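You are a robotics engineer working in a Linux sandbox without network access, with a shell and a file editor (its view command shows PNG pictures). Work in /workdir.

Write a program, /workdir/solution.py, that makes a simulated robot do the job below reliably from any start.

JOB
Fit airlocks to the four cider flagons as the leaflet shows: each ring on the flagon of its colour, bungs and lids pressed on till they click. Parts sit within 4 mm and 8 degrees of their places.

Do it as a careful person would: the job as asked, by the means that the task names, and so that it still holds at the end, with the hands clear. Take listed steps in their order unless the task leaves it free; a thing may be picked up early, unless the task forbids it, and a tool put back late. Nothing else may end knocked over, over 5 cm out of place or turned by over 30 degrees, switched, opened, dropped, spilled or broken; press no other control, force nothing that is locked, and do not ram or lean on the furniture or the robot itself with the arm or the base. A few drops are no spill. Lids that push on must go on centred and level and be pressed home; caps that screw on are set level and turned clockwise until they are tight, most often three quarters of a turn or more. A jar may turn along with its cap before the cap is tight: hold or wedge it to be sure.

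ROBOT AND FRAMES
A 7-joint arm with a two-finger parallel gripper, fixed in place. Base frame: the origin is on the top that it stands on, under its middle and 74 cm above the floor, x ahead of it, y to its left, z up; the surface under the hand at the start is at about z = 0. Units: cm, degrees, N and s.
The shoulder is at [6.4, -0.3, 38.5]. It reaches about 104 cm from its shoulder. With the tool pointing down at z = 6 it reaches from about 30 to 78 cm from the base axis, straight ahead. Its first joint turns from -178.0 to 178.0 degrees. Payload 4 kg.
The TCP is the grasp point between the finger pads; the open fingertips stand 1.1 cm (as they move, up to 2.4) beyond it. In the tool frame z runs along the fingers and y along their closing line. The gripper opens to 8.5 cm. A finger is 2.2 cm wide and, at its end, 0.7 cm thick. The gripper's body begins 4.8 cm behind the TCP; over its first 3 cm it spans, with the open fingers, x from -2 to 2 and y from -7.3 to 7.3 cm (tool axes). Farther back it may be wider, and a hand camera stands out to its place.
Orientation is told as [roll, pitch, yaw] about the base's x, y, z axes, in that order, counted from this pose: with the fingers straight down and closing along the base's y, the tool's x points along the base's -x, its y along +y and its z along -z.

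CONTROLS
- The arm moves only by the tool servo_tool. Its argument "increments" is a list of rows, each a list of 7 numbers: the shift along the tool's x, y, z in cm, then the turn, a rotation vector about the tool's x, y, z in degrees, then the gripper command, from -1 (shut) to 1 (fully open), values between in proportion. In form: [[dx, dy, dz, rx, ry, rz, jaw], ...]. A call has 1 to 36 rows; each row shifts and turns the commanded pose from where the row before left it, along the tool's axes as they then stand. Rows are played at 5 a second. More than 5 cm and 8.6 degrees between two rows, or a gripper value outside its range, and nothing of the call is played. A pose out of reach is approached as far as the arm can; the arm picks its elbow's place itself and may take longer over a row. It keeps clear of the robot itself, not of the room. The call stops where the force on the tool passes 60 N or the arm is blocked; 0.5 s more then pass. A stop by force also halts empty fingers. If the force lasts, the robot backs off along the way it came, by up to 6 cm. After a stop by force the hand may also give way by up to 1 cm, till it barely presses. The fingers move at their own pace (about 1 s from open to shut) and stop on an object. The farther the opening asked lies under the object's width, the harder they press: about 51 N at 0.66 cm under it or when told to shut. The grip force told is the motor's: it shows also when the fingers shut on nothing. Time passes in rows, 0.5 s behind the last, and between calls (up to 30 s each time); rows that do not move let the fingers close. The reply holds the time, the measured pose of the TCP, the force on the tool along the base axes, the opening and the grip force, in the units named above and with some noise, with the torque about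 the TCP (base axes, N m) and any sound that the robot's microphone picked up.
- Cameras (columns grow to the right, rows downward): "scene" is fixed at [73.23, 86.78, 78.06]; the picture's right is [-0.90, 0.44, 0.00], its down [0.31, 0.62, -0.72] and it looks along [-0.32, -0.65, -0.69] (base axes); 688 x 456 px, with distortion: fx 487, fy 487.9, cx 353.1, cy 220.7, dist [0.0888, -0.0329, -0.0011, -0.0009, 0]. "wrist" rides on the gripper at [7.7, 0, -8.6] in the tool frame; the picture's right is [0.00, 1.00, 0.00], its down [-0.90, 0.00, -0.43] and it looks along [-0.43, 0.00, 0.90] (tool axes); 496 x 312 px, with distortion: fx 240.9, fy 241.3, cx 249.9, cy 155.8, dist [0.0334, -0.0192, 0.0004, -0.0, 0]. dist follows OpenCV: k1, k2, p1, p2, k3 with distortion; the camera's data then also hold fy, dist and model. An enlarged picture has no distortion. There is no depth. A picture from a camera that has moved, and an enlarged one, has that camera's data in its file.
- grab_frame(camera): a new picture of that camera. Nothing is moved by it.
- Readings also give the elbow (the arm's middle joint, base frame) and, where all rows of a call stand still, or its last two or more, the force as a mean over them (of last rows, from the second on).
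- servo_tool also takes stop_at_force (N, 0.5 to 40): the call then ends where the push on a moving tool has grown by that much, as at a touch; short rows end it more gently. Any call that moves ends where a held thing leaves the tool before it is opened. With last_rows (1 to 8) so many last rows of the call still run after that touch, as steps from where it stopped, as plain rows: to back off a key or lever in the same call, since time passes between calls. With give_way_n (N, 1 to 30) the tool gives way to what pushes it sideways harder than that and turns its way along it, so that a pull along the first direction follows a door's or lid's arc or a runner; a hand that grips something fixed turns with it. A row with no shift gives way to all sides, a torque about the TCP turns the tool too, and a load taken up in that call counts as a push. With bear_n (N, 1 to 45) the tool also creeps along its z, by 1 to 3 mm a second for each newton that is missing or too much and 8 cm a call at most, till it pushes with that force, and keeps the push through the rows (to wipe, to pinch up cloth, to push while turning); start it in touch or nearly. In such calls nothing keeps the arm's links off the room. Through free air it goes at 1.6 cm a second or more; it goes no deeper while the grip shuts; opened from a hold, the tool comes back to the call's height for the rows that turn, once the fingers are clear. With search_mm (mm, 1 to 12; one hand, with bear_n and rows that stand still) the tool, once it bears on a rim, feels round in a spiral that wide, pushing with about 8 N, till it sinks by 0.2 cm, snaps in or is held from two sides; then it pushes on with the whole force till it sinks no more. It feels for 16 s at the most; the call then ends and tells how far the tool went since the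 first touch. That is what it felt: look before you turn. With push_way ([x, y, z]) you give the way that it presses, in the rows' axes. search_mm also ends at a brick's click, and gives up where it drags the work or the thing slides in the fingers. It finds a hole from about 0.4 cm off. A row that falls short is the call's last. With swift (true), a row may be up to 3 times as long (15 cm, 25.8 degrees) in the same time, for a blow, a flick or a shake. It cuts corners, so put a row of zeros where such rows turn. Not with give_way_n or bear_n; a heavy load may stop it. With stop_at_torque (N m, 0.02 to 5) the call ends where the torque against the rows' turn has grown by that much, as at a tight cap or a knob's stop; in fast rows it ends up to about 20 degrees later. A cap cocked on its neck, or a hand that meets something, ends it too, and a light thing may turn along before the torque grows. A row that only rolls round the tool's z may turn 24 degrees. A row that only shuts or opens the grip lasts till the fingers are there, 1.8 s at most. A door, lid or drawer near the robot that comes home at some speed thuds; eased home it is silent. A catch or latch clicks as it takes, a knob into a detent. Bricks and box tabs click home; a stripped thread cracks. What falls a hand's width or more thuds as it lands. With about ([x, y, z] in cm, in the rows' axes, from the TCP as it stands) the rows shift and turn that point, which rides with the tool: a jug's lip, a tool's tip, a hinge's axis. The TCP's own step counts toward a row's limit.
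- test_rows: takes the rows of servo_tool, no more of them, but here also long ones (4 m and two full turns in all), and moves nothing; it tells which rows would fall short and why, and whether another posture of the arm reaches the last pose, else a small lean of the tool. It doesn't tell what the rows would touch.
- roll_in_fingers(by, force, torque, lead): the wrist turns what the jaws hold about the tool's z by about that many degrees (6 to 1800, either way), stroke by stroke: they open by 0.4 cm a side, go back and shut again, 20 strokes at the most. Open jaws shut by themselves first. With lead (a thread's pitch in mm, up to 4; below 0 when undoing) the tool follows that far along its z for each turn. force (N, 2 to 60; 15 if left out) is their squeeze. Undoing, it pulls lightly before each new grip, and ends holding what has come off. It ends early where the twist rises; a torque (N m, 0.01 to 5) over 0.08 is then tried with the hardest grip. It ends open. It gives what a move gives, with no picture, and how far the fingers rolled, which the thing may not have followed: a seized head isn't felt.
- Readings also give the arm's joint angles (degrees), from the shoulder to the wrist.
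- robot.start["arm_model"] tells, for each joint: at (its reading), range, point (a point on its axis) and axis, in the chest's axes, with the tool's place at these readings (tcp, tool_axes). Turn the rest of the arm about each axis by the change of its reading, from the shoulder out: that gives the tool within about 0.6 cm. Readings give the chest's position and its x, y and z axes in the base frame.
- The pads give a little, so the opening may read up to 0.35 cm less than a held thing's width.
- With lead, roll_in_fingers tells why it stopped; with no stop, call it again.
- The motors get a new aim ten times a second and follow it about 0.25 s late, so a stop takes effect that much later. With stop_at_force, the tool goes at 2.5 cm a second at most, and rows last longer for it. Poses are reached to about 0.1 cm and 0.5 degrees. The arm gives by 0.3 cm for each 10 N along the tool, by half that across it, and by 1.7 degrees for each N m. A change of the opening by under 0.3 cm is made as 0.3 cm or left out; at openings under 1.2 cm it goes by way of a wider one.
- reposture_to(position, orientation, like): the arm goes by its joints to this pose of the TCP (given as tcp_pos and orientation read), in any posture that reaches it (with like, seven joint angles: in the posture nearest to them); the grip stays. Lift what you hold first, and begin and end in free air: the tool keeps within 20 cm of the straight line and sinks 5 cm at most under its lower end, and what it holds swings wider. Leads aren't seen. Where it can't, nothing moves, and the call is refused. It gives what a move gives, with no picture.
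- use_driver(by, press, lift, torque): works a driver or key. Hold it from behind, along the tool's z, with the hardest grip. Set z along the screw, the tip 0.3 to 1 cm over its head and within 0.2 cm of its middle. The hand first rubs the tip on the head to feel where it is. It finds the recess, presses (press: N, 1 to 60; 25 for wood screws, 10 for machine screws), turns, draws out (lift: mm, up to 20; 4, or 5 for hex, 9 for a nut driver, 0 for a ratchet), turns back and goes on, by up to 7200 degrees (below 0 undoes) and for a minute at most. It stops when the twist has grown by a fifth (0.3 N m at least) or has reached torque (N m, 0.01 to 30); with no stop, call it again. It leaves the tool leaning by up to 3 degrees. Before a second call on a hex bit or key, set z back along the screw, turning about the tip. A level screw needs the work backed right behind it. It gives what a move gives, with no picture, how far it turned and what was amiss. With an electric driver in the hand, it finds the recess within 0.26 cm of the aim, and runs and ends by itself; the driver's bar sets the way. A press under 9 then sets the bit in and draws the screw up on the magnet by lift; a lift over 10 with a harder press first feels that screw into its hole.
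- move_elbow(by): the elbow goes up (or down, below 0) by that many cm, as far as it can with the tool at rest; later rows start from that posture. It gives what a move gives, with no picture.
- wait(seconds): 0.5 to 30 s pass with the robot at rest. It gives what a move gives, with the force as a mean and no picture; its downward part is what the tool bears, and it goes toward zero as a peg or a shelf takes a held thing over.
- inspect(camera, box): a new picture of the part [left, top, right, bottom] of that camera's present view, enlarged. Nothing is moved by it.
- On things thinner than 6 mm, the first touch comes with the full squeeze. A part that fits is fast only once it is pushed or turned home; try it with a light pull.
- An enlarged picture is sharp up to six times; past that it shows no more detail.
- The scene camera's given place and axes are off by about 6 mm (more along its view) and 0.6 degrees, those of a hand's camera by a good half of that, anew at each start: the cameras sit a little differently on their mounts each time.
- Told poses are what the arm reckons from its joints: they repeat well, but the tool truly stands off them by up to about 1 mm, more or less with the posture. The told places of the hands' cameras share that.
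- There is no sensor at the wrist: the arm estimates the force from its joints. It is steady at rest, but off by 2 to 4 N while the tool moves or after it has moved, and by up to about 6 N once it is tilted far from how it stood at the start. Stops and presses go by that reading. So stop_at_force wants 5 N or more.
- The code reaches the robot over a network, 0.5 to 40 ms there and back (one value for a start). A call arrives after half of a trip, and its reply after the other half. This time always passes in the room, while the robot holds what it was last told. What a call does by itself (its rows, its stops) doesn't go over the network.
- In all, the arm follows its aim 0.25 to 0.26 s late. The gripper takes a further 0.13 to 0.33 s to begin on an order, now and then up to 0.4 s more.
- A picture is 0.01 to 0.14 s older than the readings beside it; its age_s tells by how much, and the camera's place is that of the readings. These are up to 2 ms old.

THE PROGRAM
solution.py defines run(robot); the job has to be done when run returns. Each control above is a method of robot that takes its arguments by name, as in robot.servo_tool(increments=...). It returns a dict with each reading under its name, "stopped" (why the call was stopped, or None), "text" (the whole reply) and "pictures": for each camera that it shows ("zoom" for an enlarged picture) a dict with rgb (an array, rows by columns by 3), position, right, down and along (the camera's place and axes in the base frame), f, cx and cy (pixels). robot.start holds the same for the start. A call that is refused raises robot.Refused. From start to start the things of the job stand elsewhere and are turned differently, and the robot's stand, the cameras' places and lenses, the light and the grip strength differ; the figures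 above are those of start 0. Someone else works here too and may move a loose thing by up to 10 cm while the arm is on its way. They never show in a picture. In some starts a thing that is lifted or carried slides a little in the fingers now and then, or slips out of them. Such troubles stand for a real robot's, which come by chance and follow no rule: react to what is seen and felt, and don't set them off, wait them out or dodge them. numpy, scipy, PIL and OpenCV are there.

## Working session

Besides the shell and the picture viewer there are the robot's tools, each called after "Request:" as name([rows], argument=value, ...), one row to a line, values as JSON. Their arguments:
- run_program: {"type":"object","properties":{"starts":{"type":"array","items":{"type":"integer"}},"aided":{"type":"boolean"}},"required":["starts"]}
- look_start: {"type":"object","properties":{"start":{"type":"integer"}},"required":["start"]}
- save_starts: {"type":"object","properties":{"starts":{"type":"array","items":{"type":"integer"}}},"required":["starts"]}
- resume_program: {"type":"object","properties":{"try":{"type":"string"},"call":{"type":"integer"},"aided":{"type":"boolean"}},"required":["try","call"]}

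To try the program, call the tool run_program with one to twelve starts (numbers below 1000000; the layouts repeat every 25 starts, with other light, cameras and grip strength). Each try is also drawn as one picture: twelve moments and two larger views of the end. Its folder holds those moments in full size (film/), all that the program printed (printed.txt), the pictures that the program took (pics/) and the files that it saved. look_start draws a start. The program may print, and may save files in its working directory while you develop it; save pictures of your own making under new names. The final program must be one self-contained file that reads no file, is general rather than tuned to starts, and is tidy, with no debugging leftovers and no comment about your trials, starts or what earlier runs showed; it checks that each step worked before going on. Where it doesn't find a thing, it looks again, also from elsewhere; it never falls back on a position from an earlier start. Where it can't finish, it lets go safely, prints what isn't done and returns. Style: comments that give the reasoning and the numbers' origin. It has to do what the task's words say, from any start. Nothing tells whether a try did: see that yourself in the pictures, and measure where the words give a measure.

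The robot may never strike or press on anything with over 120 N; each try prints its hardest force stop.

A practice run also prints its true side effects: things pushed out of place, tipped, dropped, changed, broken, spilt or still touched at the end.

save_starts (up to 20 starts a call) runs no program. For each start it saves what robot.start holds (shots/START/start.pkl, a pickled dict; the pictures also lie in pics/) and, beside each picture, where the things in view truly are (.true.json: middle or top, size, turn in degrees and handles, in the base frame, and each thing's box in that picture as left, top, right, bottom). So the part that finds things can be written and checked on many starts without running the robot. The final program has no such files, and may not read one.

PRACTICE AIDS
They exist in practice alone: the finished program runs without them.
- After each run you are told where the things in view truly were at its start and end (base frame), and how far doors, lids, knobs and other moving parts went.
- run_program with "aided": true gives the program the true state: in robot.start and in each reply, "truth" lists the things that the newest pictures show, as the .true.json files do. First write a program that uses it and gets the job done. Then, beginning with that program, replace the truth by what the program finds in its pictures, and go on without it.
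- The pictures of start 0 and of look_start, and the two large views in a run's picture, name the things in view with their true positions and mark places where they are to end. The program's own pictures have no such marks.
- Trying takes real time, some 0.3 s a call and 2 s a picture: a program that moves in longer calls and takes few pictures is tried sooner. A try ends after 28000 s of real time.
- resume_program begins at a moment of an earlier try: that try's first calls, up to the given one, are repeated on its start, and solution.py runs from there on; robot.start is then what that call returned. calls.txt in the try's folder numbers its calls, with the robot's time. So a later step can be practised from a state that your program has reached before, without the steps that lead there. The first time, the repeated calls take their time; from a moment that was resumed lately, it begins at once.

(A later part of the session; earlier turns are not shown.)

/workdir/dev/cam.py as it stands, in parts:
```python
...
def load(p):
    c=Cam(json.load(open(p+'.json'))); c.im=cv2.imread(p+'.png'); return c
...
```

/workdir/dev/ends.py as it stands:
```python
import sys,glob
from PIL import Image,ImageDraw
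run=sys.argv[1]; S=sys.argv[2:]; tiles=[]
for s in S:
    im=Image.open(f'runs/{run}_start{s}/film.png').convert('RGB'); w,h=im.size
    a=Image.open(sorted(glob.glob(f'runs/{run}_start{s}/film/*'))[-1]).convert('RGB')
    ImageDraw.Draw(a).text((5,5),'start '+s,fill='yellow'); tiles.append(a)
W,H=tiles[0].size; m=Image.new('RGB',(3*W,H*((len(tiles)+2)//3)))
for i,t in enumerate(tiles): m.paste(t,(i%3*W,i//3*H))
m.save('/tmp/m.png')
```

View /tmp/m.png

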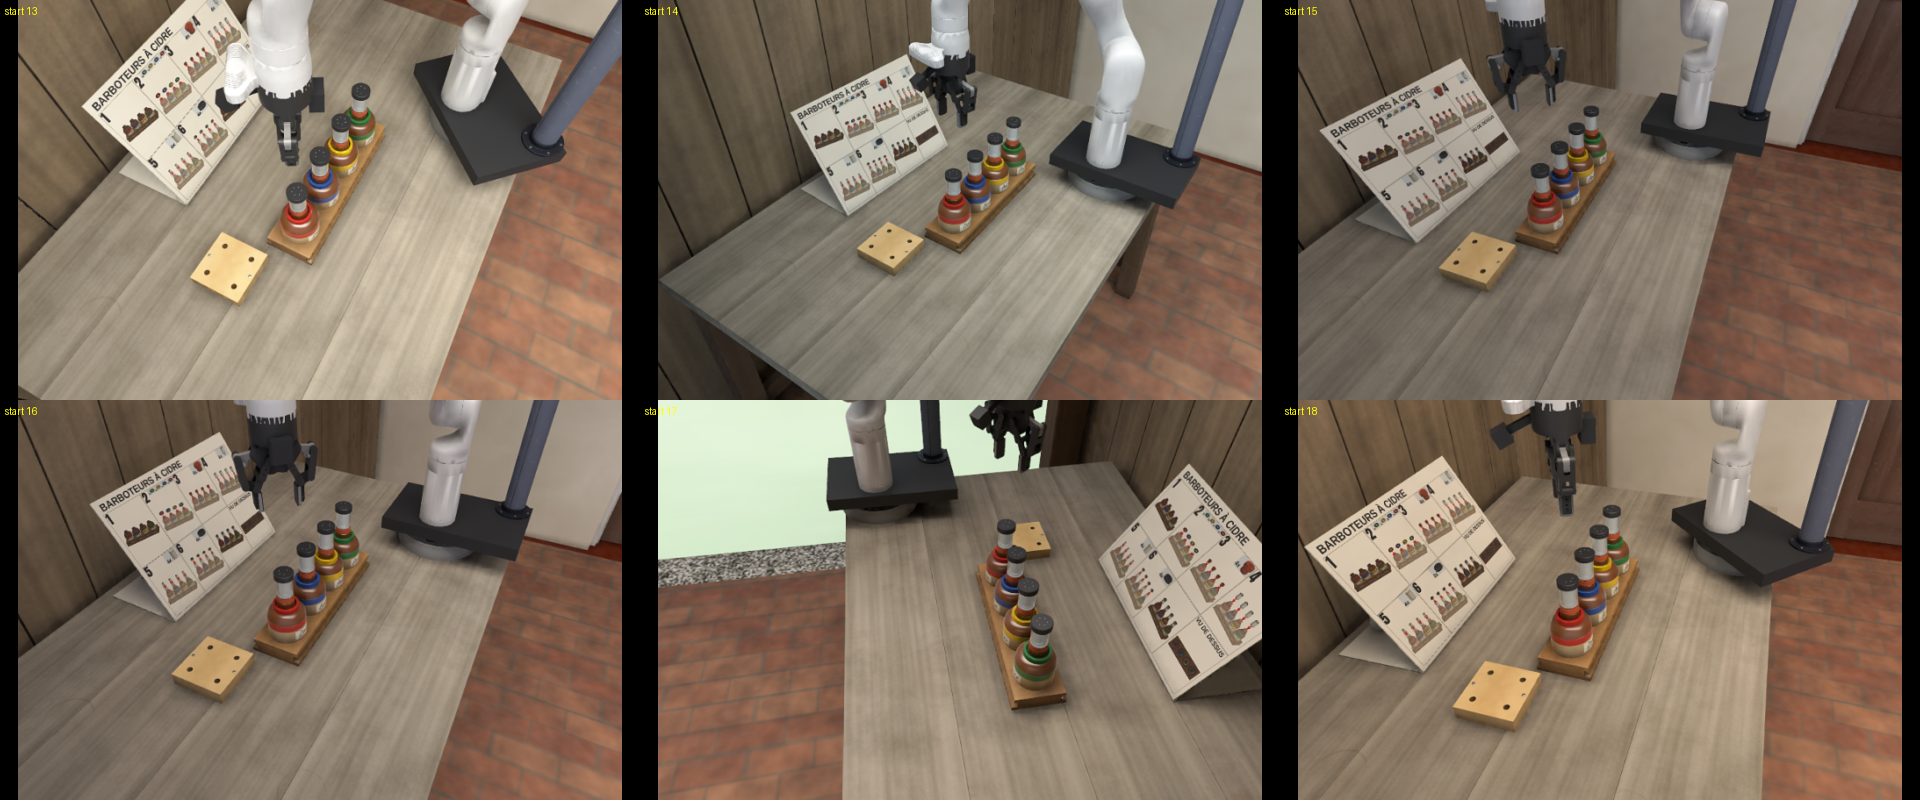

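Request:
run_program(starts=[19,20,21,22,23,24])

```text
start 19: the program ran to its end; ended at 1163 s after 525 calls; force stops 0; side effects: none; picture: runs/027_start19/film.png
truly, at the start (base frame, cm): neck ring middle [24.4, -19.5, 0.6], turned 72.0 degrees; airlock cup middle [70.2, 5.0, 3.9], turned 100.0 degrees; float bell middle [67.5, 41.0, 1.7], turned -29.0 degrees; neck ring middle [20.9, 10.9, 0.6], turned -140.0 degrees; airlock cup middle [62.2, 35.8, 3.9], turned -88.0 degrees; float bell middle [63.5, -1.8, 1.7], turned 179.0 degrees; neck ring middle [40.9, -11.6, 0.6], turned 18.0 degrees; airlock cup middle [62.4, 6.4, 3.9], turned 51.0 degrees; float bell middle [29.5, -3.3, 1.7], turned 115.0 degrees; neck ring middle [54.7, -2.2, 0.6], turned 53.0 degrees; airlock cup middle [76.0, 11.7, 3.9], turned 62.0 degrees; float bell middle [35.1, 27.3, 1.7], turned -151.0 degrees; rubber bung middle [53.8, 28.1, 1.5], turned -93.0 degrees; airlock lid middle [38.1, 15.9, 0.7], turned 175.0 degrees; rubber bung middle [73.7, 44.2, 1.5], turned 117.0 degrees; airlock lid middle [53.6, -28.9, 0.7], turned 36.0 degrees
truly, at the end (base frame, cm): neck ring middle [61.7, 22.1, 11.0], turned 102.0 degrees; airlock cup middle [48.3, 8.7, 15.1], turned 109.0 degrees; float bell middle [61.7, 22.0, 16.3], turned -8.0 degrees; neck ring middle [55.0, 15.4, 11.0], turned -177.0 degrees; airlock cup middle [41.7, 2.0, 15.1], turned -110.0 degrees; float bell middle [54.9, 15.4, 16.3], turned -166.0 degrees; neck ring middle [48.2, 8.7, 11.0], turned 11.0 degrees; airlock cup middle [55.0, 15.3, 15.1], turned 50.0 degrees; float bell middle [41.6, 1.9, 16.3], turned 131.0 degrees; neck ring middle [41.7, 2.1, 11.0], turned 75.0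 degrees; airlock cup middle [61.6, 22.0, 15.1], turned 71.0 degrees; float bell middle [48.4, 8.8, 16.3], turned 170.0 degrees; rubber bung middle [54.9, 15.3, 12.4], turned -105.0 degrees; airlock lid middle [48.3, 8.7, 18.9], turned 145.0 degrees; rubber bung middle [48.3, 8.7, 12.4], turned -169.0 degrees; airlock lid middle [41.7, 2.0, 18.9], turned 117.0 degrees

start 20: the program ran to its end; ended at 1202 s after 536 calls; force stops 0; side effects: none; picture: runs/027_start20/film.png
truly, at the start (base frame, cm): neck ring middle [29.4, -30.4, 0.6], turned 37.0 degrees; airlock cup middle [48.9, 20.6, 3.9], turned 66.0 degrees; float bell middle [58.7, -3.4, 1.7], turned 24.0 degrees; neck ring middle [23.8, -2.5, 0.6], turned -160.0 degrees; airlock cup middle [34.0, 21.0, 3.9], turned 120.0 degrees; float bell middle [38.9, 14.2, 1.7], turned -171.0 degrees; neck ring middle [29.7, 14.3, 0.6], turned 161.0 degrees; airlock cup middle [67.6, 43.0, 3.9], turned -6.0 degrees; float bell middle [30.3, -9.1, 1.7], turned -8.0 degrees; neck ring middle [46.6, -16.6, 0.6], turned -45.0 degrees; airlock cup middle [65.3, 0.3, 3.9], turned 113.0 degrees; float bell middle [36.0, 33.0, 1.7], turned -131.0 degrees; rubber bung middle [67.2, 16.4, 1.5], turned 106.0 degrees; airlock lid middle [32.0, -23.3, 0.7], turned -56.0 degrees; rubber bung middle [54.4, 27.9, 1.5], turned 40.0 degrees; airlock lid middle [52.1, -5.9, 0.7], turned 16.0 degrees
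truly, at the end (base frame, cm): neck ring middle [58.0, 18.5, 11.0], turned 91.0 degrees; airlock cup middle [58.1, 18.5, 15.1], turned 29.0 degrees; float bell middle [51.5, 12.0, 16.3], turned 40.0 degrees; neck ring middle [51.6, 11.8, 11.0], turned -137.0 degrees; airlock cup middle [38.1, -1.5, 15.1], turned 97.0 degrees; float bell middle [44.7, 5.2, 16.3], turned 160.0 degrees; neck ring middle [44.7, 5.1, 11.0], turned 115.0 degrees; airlock cup middle [44.7, 5.2, 15.1], turned -77.0 degrees; float bell middle [37.9, -1.5, 16.3], turned 40.0 degrees; neck ring middle [38.2, -1.5, 11.0], turned -67.0 degrees; airlock cup middle [51.4, 11.8, 15.1], turned 163.0 degrees; float bell middle [57.9, 18.5, 16.3], turned 175.0 degrees; rubber bung middle [58.1, 18.5, 12.4], turned 83.0 degrees; airlock lid middle [51.4, 11.8, 18.9], turned -26.0 degrees; rubber bung middle [51.4, 11.8, 12.4], turned 4.0 degrees; airlock lid middle [58.1, 18.5, 18.9], turned 38.0 degrees
Trying again: the part has left the fingers.

start 21: the program ran to its end; ended at 1269 s after 567 calls; force stops 0; side effects: none; picture: runs/027_start21/film.png
truly, at the start (base frame, cm): neck ring middle [23.1, -18.2, 0.6], turned -161.0 degrees; airlock cup middle [67.3, 35.7, 3.9], turned -120.0 degrees; float bell middle [55.9, 46.2, 1.7], turned -167.0 degrees; neck ring middle [33.6, 11.9, 0.6], turned -69.0 degrees; airlock cup middle [75.8, 14.9, 1.7], turned -131.0 degrees; float bell middle [38.8, 20.9, 1.7], turned -36.0 degrees; neck ring middle [42.2, 29.7, 0.6], turned 116.0 degrees; airlock cup middle [68.9, 47.6, 3.9], turned 49.0 degrees; float bell middle [33.3, -8.3, 1.7], turned 124.0 degrees; neck ring middle [29.5, 2.4, 0.6], turned 70.0 degrees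; airlock cup middle [86.7, 19.4, 3.9], turned 95.0 degrees; float bell middle [71.6, -0.8, 1.7], turned 7.0 degrees; rubber bung middle [49.0, 33.4, 1.5], turned -136.0 degrees; airlock lid middle [40.6, -10.5, 0.7], turned 141.0 degrees; rubber bung middle [80.1, 11.4, 1.5], turned 128.0 degrees; airlock lid middle [53.2, -12.9, 0.7], turned 174.0 degrees
truly, at the end (base frame, cm): neck ring middle [61.6, 22.1, 11.0], turned -132.0 degrees; airlock cup middle [55.0, 15.4, 15.1], turned 165.0 degrees; float bell middle [61.6, 22.1, 16.3], turned 170.0 degrees; neck ring middle [54.9, 15.4, 11.0], turned -84.0 degrees; airlock cup middle [41.7, 2.1, 15.1], turned -142.0 degrees; float bell middle [48.2, 8.8, 16.3], turned -73.0 degrees; neck ring middle [48.3, 8.7, 11.0], turned 56.0 degrees; airlock cup middle [48.3, 8.7, 15.1], turned 94.0 degrees; float bell middle [41.5, 2.0, 16.3], turned 126.0 degrees; neck ring middle [41.7, 2.0, 11.0], turned 137.0 degrees; airlock cup middle [61.6, 22.0, 15.1], turned 170.0 degrees; float bell middle [54.9, 15.4, 16.3], turned 10.0 degrees; rubber bung middle [41.6, 2.1, 12.4], turned -164.0 degrees; airlock lid middle [48.3, 8.7, 18.9], turned 170.0 degrees; rubber bung middle [61.6, 22.0, 12.4], turned 143.0 degrees; airlock lid middle [41.7, 2.1, 18.9], turned -170.0 degrees

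start 22: the program ran to its end; ended at 1118 s after 517 calls; force stops 0; side effects: none; picture: runs/027_start22/film.png
truly, at the start (base frame, cm): neck ring middle [55.2, 3.3, 0.6], turned 58.0 degrees; airlock cup middle [64.6, 13.9, 3.9], turned 138.0 degrees; float bell middle [55.7, 15.6, 1.7], turned 7.0 degrees; neck ring middle [25.3, 22.8, 0.6], turned -51.0 degrees; airlock cup middle [47.9, 7.1, 3.9], turned 61.0 degrees; float bell middle [37.1, -2.0, 1.7], turned -104.0 degrees; airlock cup middle [61.6, 40.3, 3.9], turned -174.0 degrees; float bell middle [48.8, 0.5, 1.7], turned -67.0 degrees; neck ring middle [20.5, -12.7, 0.6], turned -177.0 degrees; airlock cup middle [59.5, 20.0, 3.9], turned 71.0 degrees; float bell middle [20.8, 12.0, 1.7], turned 39.0 degrees; rubber bung middle [73.3, 39.9, 1.5], turned -14.0 degrees; airlock lid middle [39.5, -20.1, 0.7], turned 104.0 degrees; rubber bung middle [35.5, 34.6, 1.5], turned -74.0 degrees; airlock lid middle [32.1, -16.6, 0.7], turned -81.0 degrees; rubber bung middle [54.6, 45.6, 1.5], turned -82.0 degrees
truly, at the end (base frame, cm): neck ring middle [50.9, 25.4, 11.0], turned 66.0 degrees; airlock cup middle [31.0, 5.6, 15.1], turned 153.0 degrees; float bell middle [44.5, 18.9, 16.3], turned 8.0 degrees; neck ring middle [44.4, 18.9, 11.0], turned -74.0 degrees; airlock cup middle [37.7, 12.3, 15.1], turned 39.0 degrees; float bell middle [50.9, 25.6, 16.3], turned -105.0 degrees; neck ring middle [37.7, 12.3, 11.0], turned 159.0 degrees; airlock cup middle [44.4, 18.9, 15.1], turned 179.0 degrees; float bell middle [37.9, 12.3, 16.3], turned -39.0 degrees; neck ring middle [31.1, 5.6, 11.0], turned -163.0 degrees; airlock cup middle [51.0, 25.5, 15.1], turned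 70.0 degrees; float bell middle [30.8, 5.6, 16.3], turned -20.0 degrees; rubber bung middle [37.7, 12.2, 12.4], turned 91.0 degrees; airlock lid middle [37.7, 12.3, 18.9], turned 141.0 degrees; rubber bung middle [51.0, 25.5, 12.4], turned -98.0 degrees; airlock lid middle [44.4, 18.9, 18.9], turned -64.0 degrees

start 23: the program ran to its end; ended at 1619 s after 644 calls; force stops 0; side effects: none; picture: runs/027_start23/film.png
truly, at the start (base frame, cm): neck ring middle [28.3, -7.8, 0.6], turned 145.0 degrees; airlock cup middle [46.4, 21.7, 3.9], turned 55.0 degrees; float bell middle [63.7, 11.3, 1.7], turned -67.0 degrees; neck ring middle [20.3, -2.6, 0.6], turned -175.0 degrees; airlock cup middle [83.7, 29.4, 3.9], turned 154.0 degrees; float bell middle [58.8, -3.2, 1.7], turned -170.0 degrees; neck ring middle [32.9, 14.8, 0.6], turned -71.0 degrees; airlock cup middle [86.2, 22.1, 3.9], turned 50.0 degrees; float bell middle [69.1, -1.1, 1.7], turned 30.0 degrees; neck ring middle [27.2, -21.0, 0.6], turned 21.0 degrees; airlock cup middle [52.1, 45.7, 3.9], turned -93.0 degrees; float bell middle [45.4, -15.0, 1.7], turned -138.0 degrees; rubber bung middle [77.3, 34.6, 1.5], turned 52.0 degrees; airlock lid middle [54.1, 1.0, 0.7], turned 134.0 degrees; rubber bung middle [65.1, 4.3, 1.5], turned -110.0 degrees; airlock lid middle [37.9, -15.6, 0.7], turned -51.0 degrees
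truly, at the end (base frame, cm): neck ring middle [58.1, 18.6, 11.0], turned -139.0 degrees; airlock cup middle [38.1, -1.5, 15.1], turned 69.0 degrees; neck ring middle [51.4, 11.8, 11.0], turned -167.0 degrees; airlock cup middle [44.8, 5.2, 15.1], turned -137.0 degrees; float bell middle [44.8, 5.1, 16.3], turned -158.0 degrees; neck ring middle [44.7, 5.2, 11.0], turned -145.0 degrees; airlock cup middle [51.4, 11.8, 15.1], turned 140.0 degrees; neck ring middle [38.1, -1.5, 11.0], turned 59.0 degrees; airlock cup middle [58.1, 18.5, 15.1], turned -138.0 degrees; float bell middle [38.1, -1.4, 16.3], turned -107.0 degrees; rubber bung middle [58.1, 18.5, 12.4], turned 15.0 degrees; airlock lid middle [44.8, 5.2, 18.9], turned 142.0 degrees; rubber bung middle [44.8, 5.2, 12.4], turned -104.0 degrees; airlock lid middle [38.1, -1.5, 18.9], turned -36.0 degrees; rubber bung middle [38.1, -1.5, 12.4], turned 151.0 degrees; airlock lid middle [58.1, 18.5, 18.9], turned 65.0 degrees
Trying again: the part has left the fingers.
Trying again: the part has left the fingers.
Trying again: the bell isn't where it was seen before.
Trying again: the part has left the fingers.

start 24: the program ran to its end; ended at 1393 s after 608 calls; force stops 0; side effects: none; picture: runs/027_start24/film.png
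truly, at the start (base frame, cm): neck ring middle [42.5, 23.0, 0.6], turned 60.0 degrees; airlock cup middle [7.8, 59.6, 3.9], turned 96.0 degrees; float bell middle [6.4, 33.4, 1.7], turned 26.0 degrees; neck ring middle [25.2, 16.0, 0.6], turned -77.0 degrees; airlock cup middle [48.5, 45.7, 3.9], turned 41.0 degrees; float bell middle [38.3, 56.8, 1.7], turned 101.0 degrees; neck ring middle [10.2, 27.5, 0.6], turned -91.0 degrees; airlock cup middle [45.5, 60.3, 3.9], turned 47.0 degrees; float bell middle [35.3, 45.7, 1.7], turned 21.0 degrees; neck ring middle [26.5, 0.7, 0.6], turned -14.0 degrees; airlock cup middle [15.7, 60.2, 3.9], turned -128.0 degrees; float bell middle [38.8, 37.7, 1.7], turned 170.0 degrees; rubber bung middle [16.4, 53.2, 1.5], turned -151.0 degrees; airlock lid middle [61.6, 18.2, 0.7], turned -83.0 degrees; rubber bung middle [14.9, 38.1, 1.5], turned 163.0 degrees; airlock lid middle [43.0, 11.8, 0.7], turned 35.0 degrees
truly, at the end (base frame, cm): neck ring middle [28.0, 54.2, 11.0], turned 97.0 degrees; airlock cup middle [28.0, 35.3, 15.1], turned 74.0 degrees; float bell middle [28.0, 26.0, 16.3], turned 35.0 degrees; neck ring middle [28.1, 44.7, 11.0], turned -39.0 degrees; airlock cup middle [28.0, 44.7, 15.1], turned 64.0 degrees; float bell middle [27.9, 54.1, 16.3], turned 103.0 degrees; neck ring middle [28.0, 35.3, 11.0], turned -53.0 degrees; airlock cup middle [28.1, 54.1, 15.1], turned 71.0 degrees; float bell middle [28.1, 44.7, 16.3], turned 6.0 degrees; neck ring middle [28.0, 25.9, 11.0], turned -29.0 degrees; airlock cup middle [28.0, 25.9, 15.1], turned -151.0 degrees; float bell middle [28.2, 35.2, 16.3], turned 99.0 degrees; rubber bung middle [28.0, 35.3, 12.4], turned -112.0 degrees; airlock lid middle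 [28.0, 44.7, 18.9], turned -50.0 degrees; rubber bung middle [28.0, 44.7, 12.4], turned 135.0 degrees; airlock lid middle [28.0, 25.9, 18.9], turned 132.0 degrees
Trying again: the fingers didn't get the bung.
Trying again: the part has left the fingers.
Trying again: the part has left the fingers.
Trying again: the lid isn't as it was seen before.
```

```bash
cd /workdir; python3 dev/ends.py 027 19 20 21 22 23 24; ls runs/027_start23/pics | grep png | tail -45 | tr '\n' ' '; ls runs/027_start23/film
```

```text
514_zoom.png 520_zoom.png 523_wrist.png 525_wrist.png 526_zoom.png 528_wrist.png 529_zoom.png 532_wrist.png 533_zoom.png 540_wrist.png 542_wrist.png 543_zoom.png 545_wrist.png 546_zoom.png 548_wrist.png 549_zoom.png 556_zoom.png 558_zoom.png 565_zoom.png 567_wrist.png 568_zoom.png 575_zoom.png 577_zoom.png 582_zoom.png 593_zoom.png 595_wrist.png 596_zoom.png 604_zoom.png 606_zoom.png 612_zoom.png 614_zoom.png 619_zoom.png 630_zoom.png 632_wrist.png 633_zoom.png 642_zoom.png 644_zoom.png 650_zoom.png 663_zoom.png 665_wrist.png 666_zoom.png 674_zoom.png 676_zoom.png 683_zoom.png 697_zoom.png 00_0s.png
01_40s.png
02_95s.png
03_188s.png
04_273s.png
05_405s.png
06_501s.png
07_700s.png
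08_982s.png
09_1223s.png
10_1433s.png
11_1619s.png
```

View /tmp/m.png

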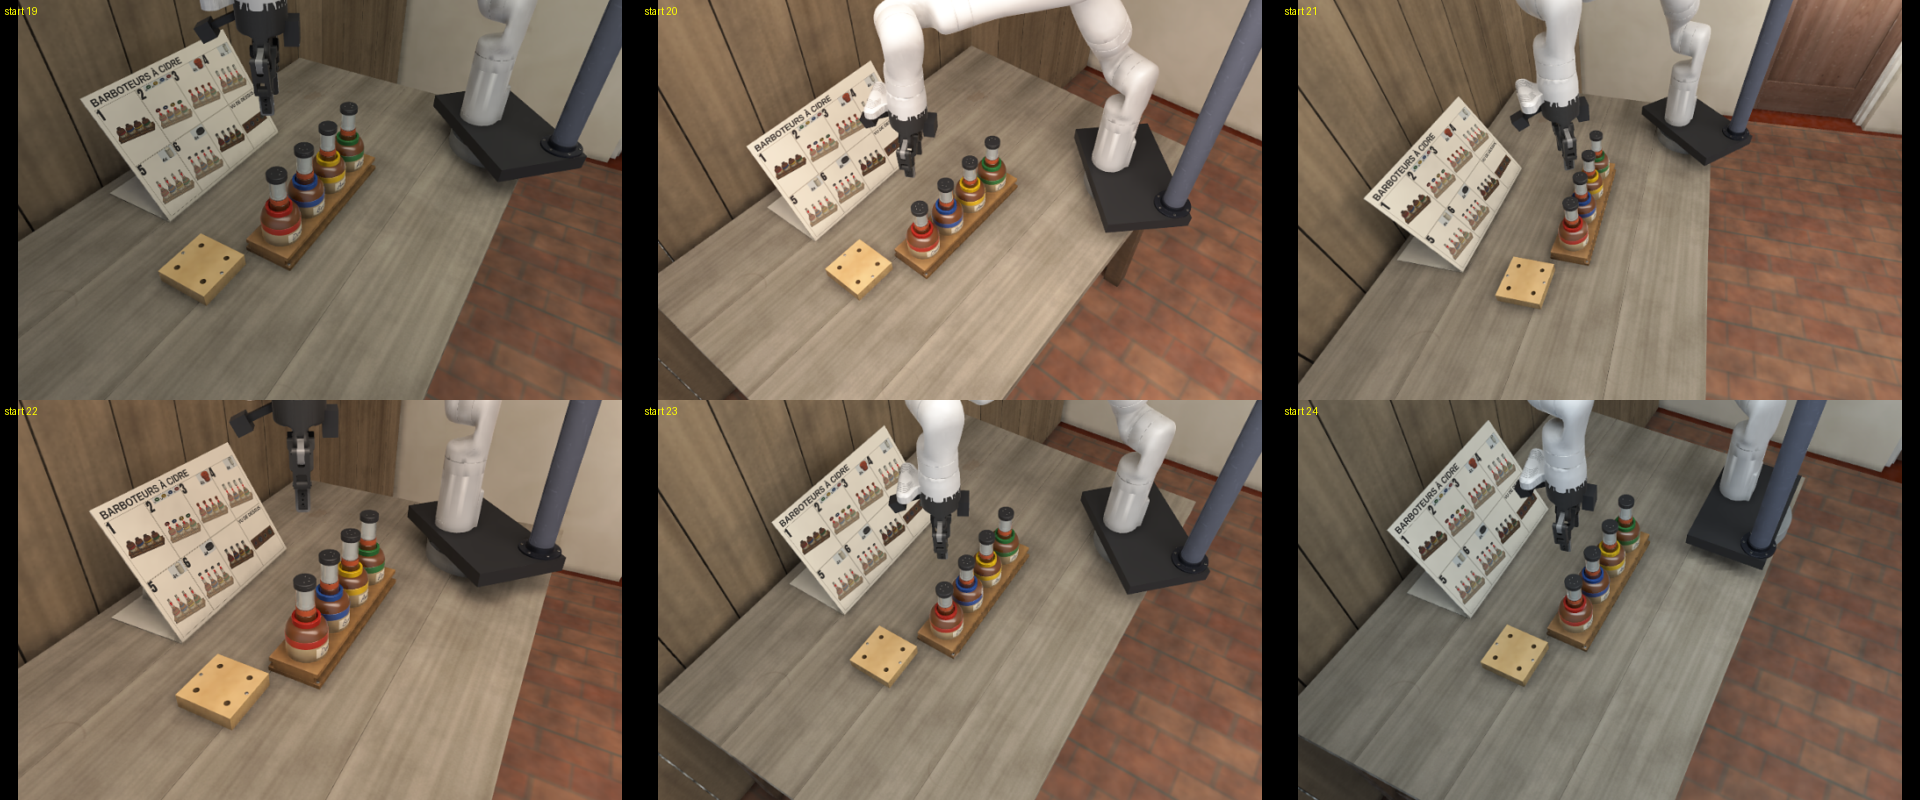

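View /workdir/runs/027_start23/film.png

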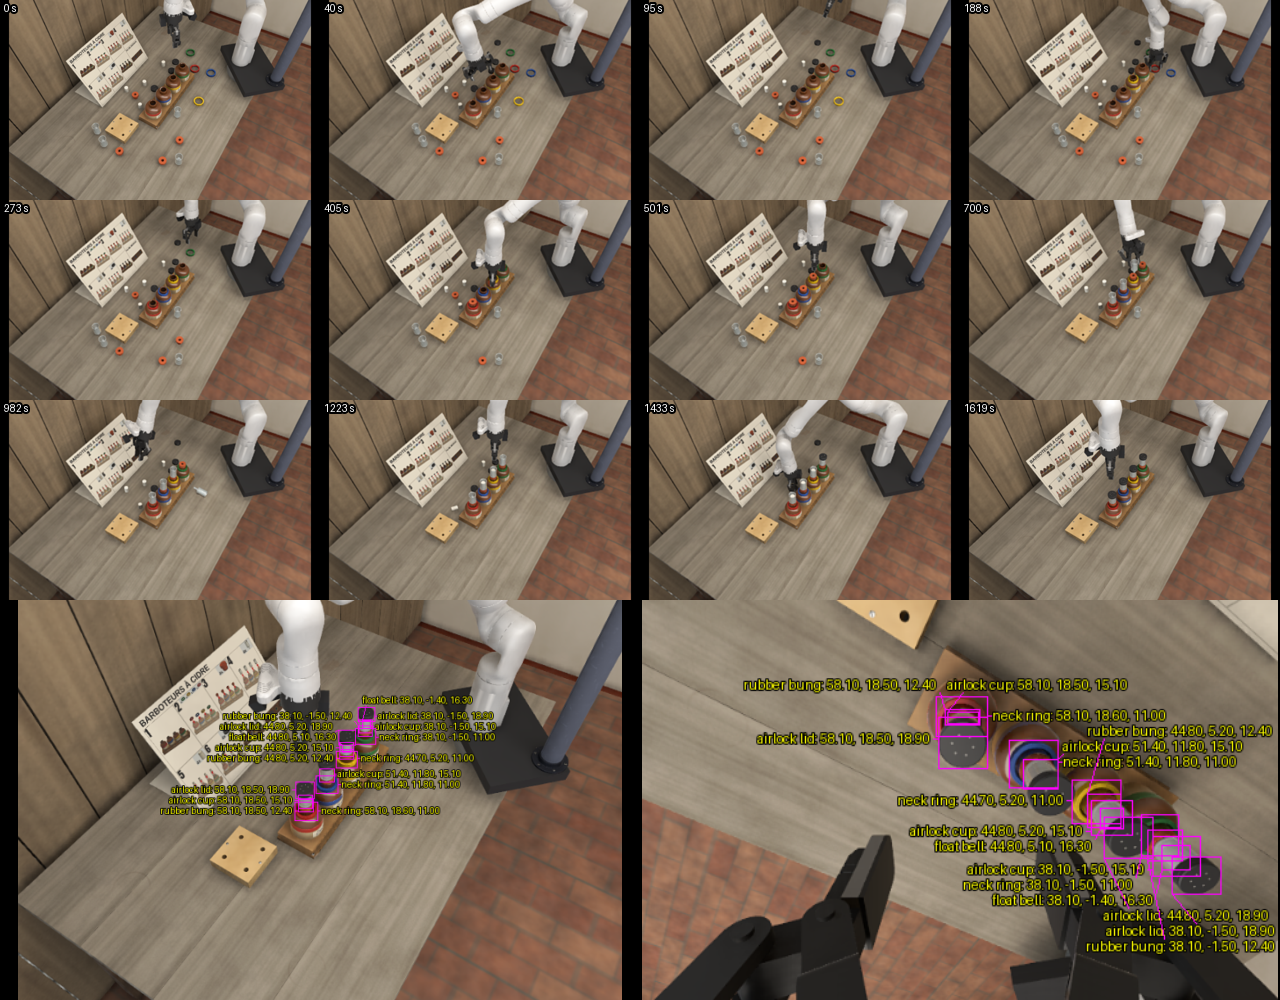

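```bash
cd /workdir && python3 - <<'EOF'
from PIL import Image,ImageDraw
import json
N=[565,575,604,642,674,593,630,663,697]
ims=[Image.open(f'runs/027_start23/pics/{n}_zoom.png').convert('RGB').resize((496,312)) for n in N]
m=Image.new('RGB',(496*3,312*3))
for i,(n,im) in enumerate(zip(N,ims)):
    j=json.load(open(f'runs/027_start23/pics/{n}_zoom.json'))
    ImageDraw.Draw(im).text((4,4),f"{n} cam {[round(x) for x in j['position']]}",fill='yellow'); m.paste(im,(i%3*496,i//3*312))
m.save('/tmp/m.png')
EOF
cmp solution.py runs/027_start23/solution.py && echo same; grep -c "left the fingers" runs/02[67]_start*/printed.txt | tr '\n' ' '; grep -l "Not done\|to be found" runs/02[67]_start*/printed.txt; grep -n -i "truth\|open(\|pickle\|note(\|start [0-9]" solution.py | head
```

```text
same
runs/026_start13/printed.txt:0 runs/026_start14/printed.txt:1 runs/026_start15/printed.txt:2 runs/026_start16/printed.txt:0 runs/026_start17/printed.txt:0 runs/026_start18/printed.txt:3 runs/027_start19/printed.txt:0 runs/027_start20/printed.txt:1 runs/027_start21/printed.txt:0 runs/027_start22/printed.txt:0 runs/027_start23/printed.txt:3 runs/027_start24/printed.txt:2 
```

View /tmp/m.png

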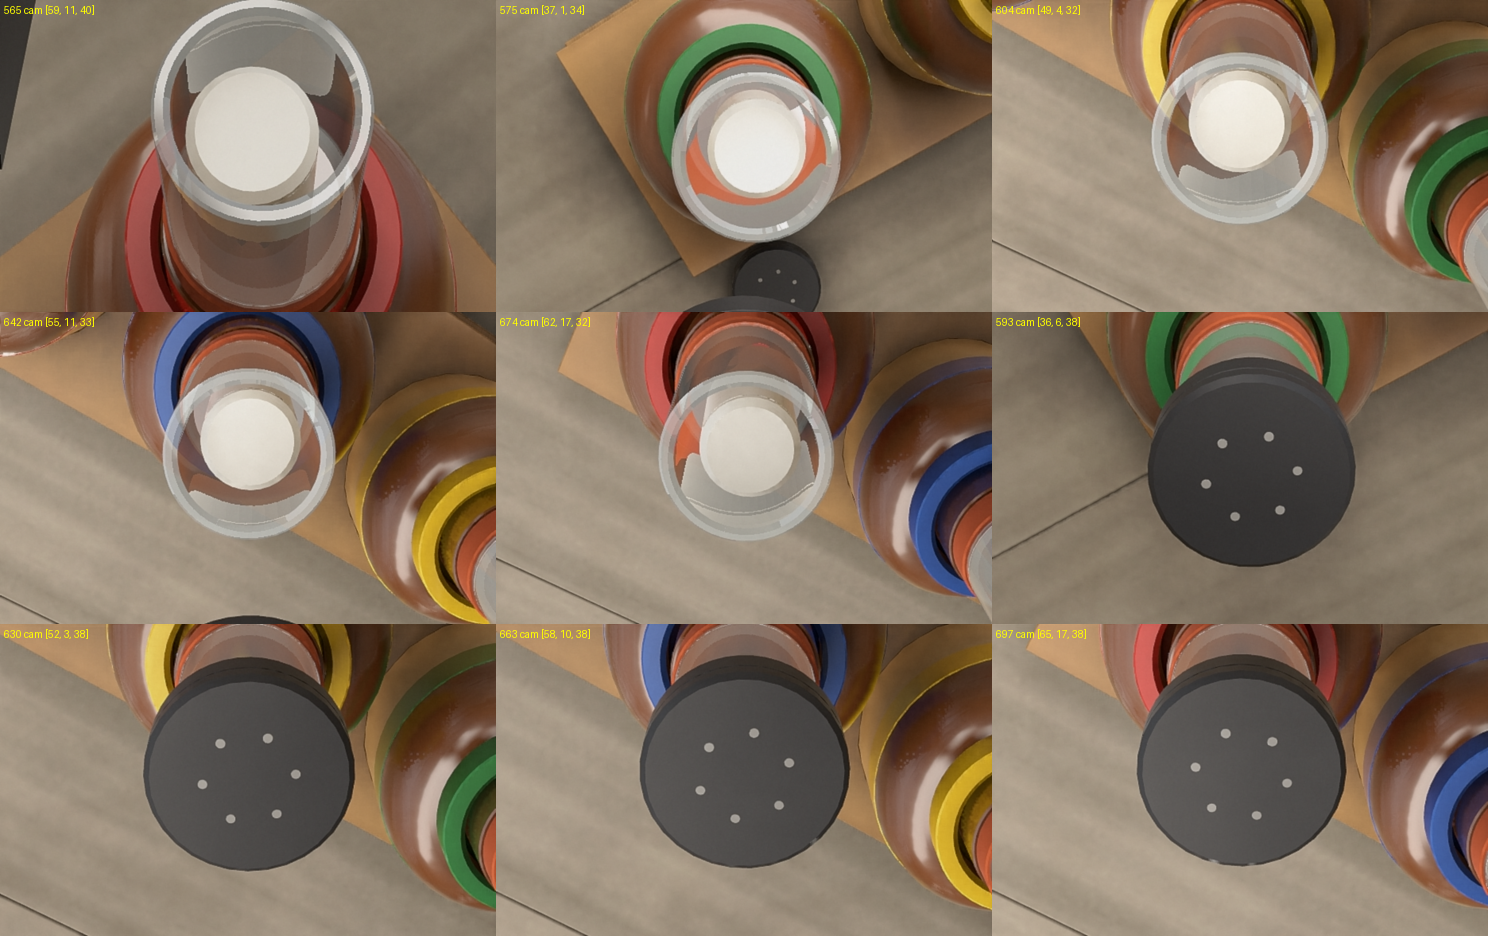

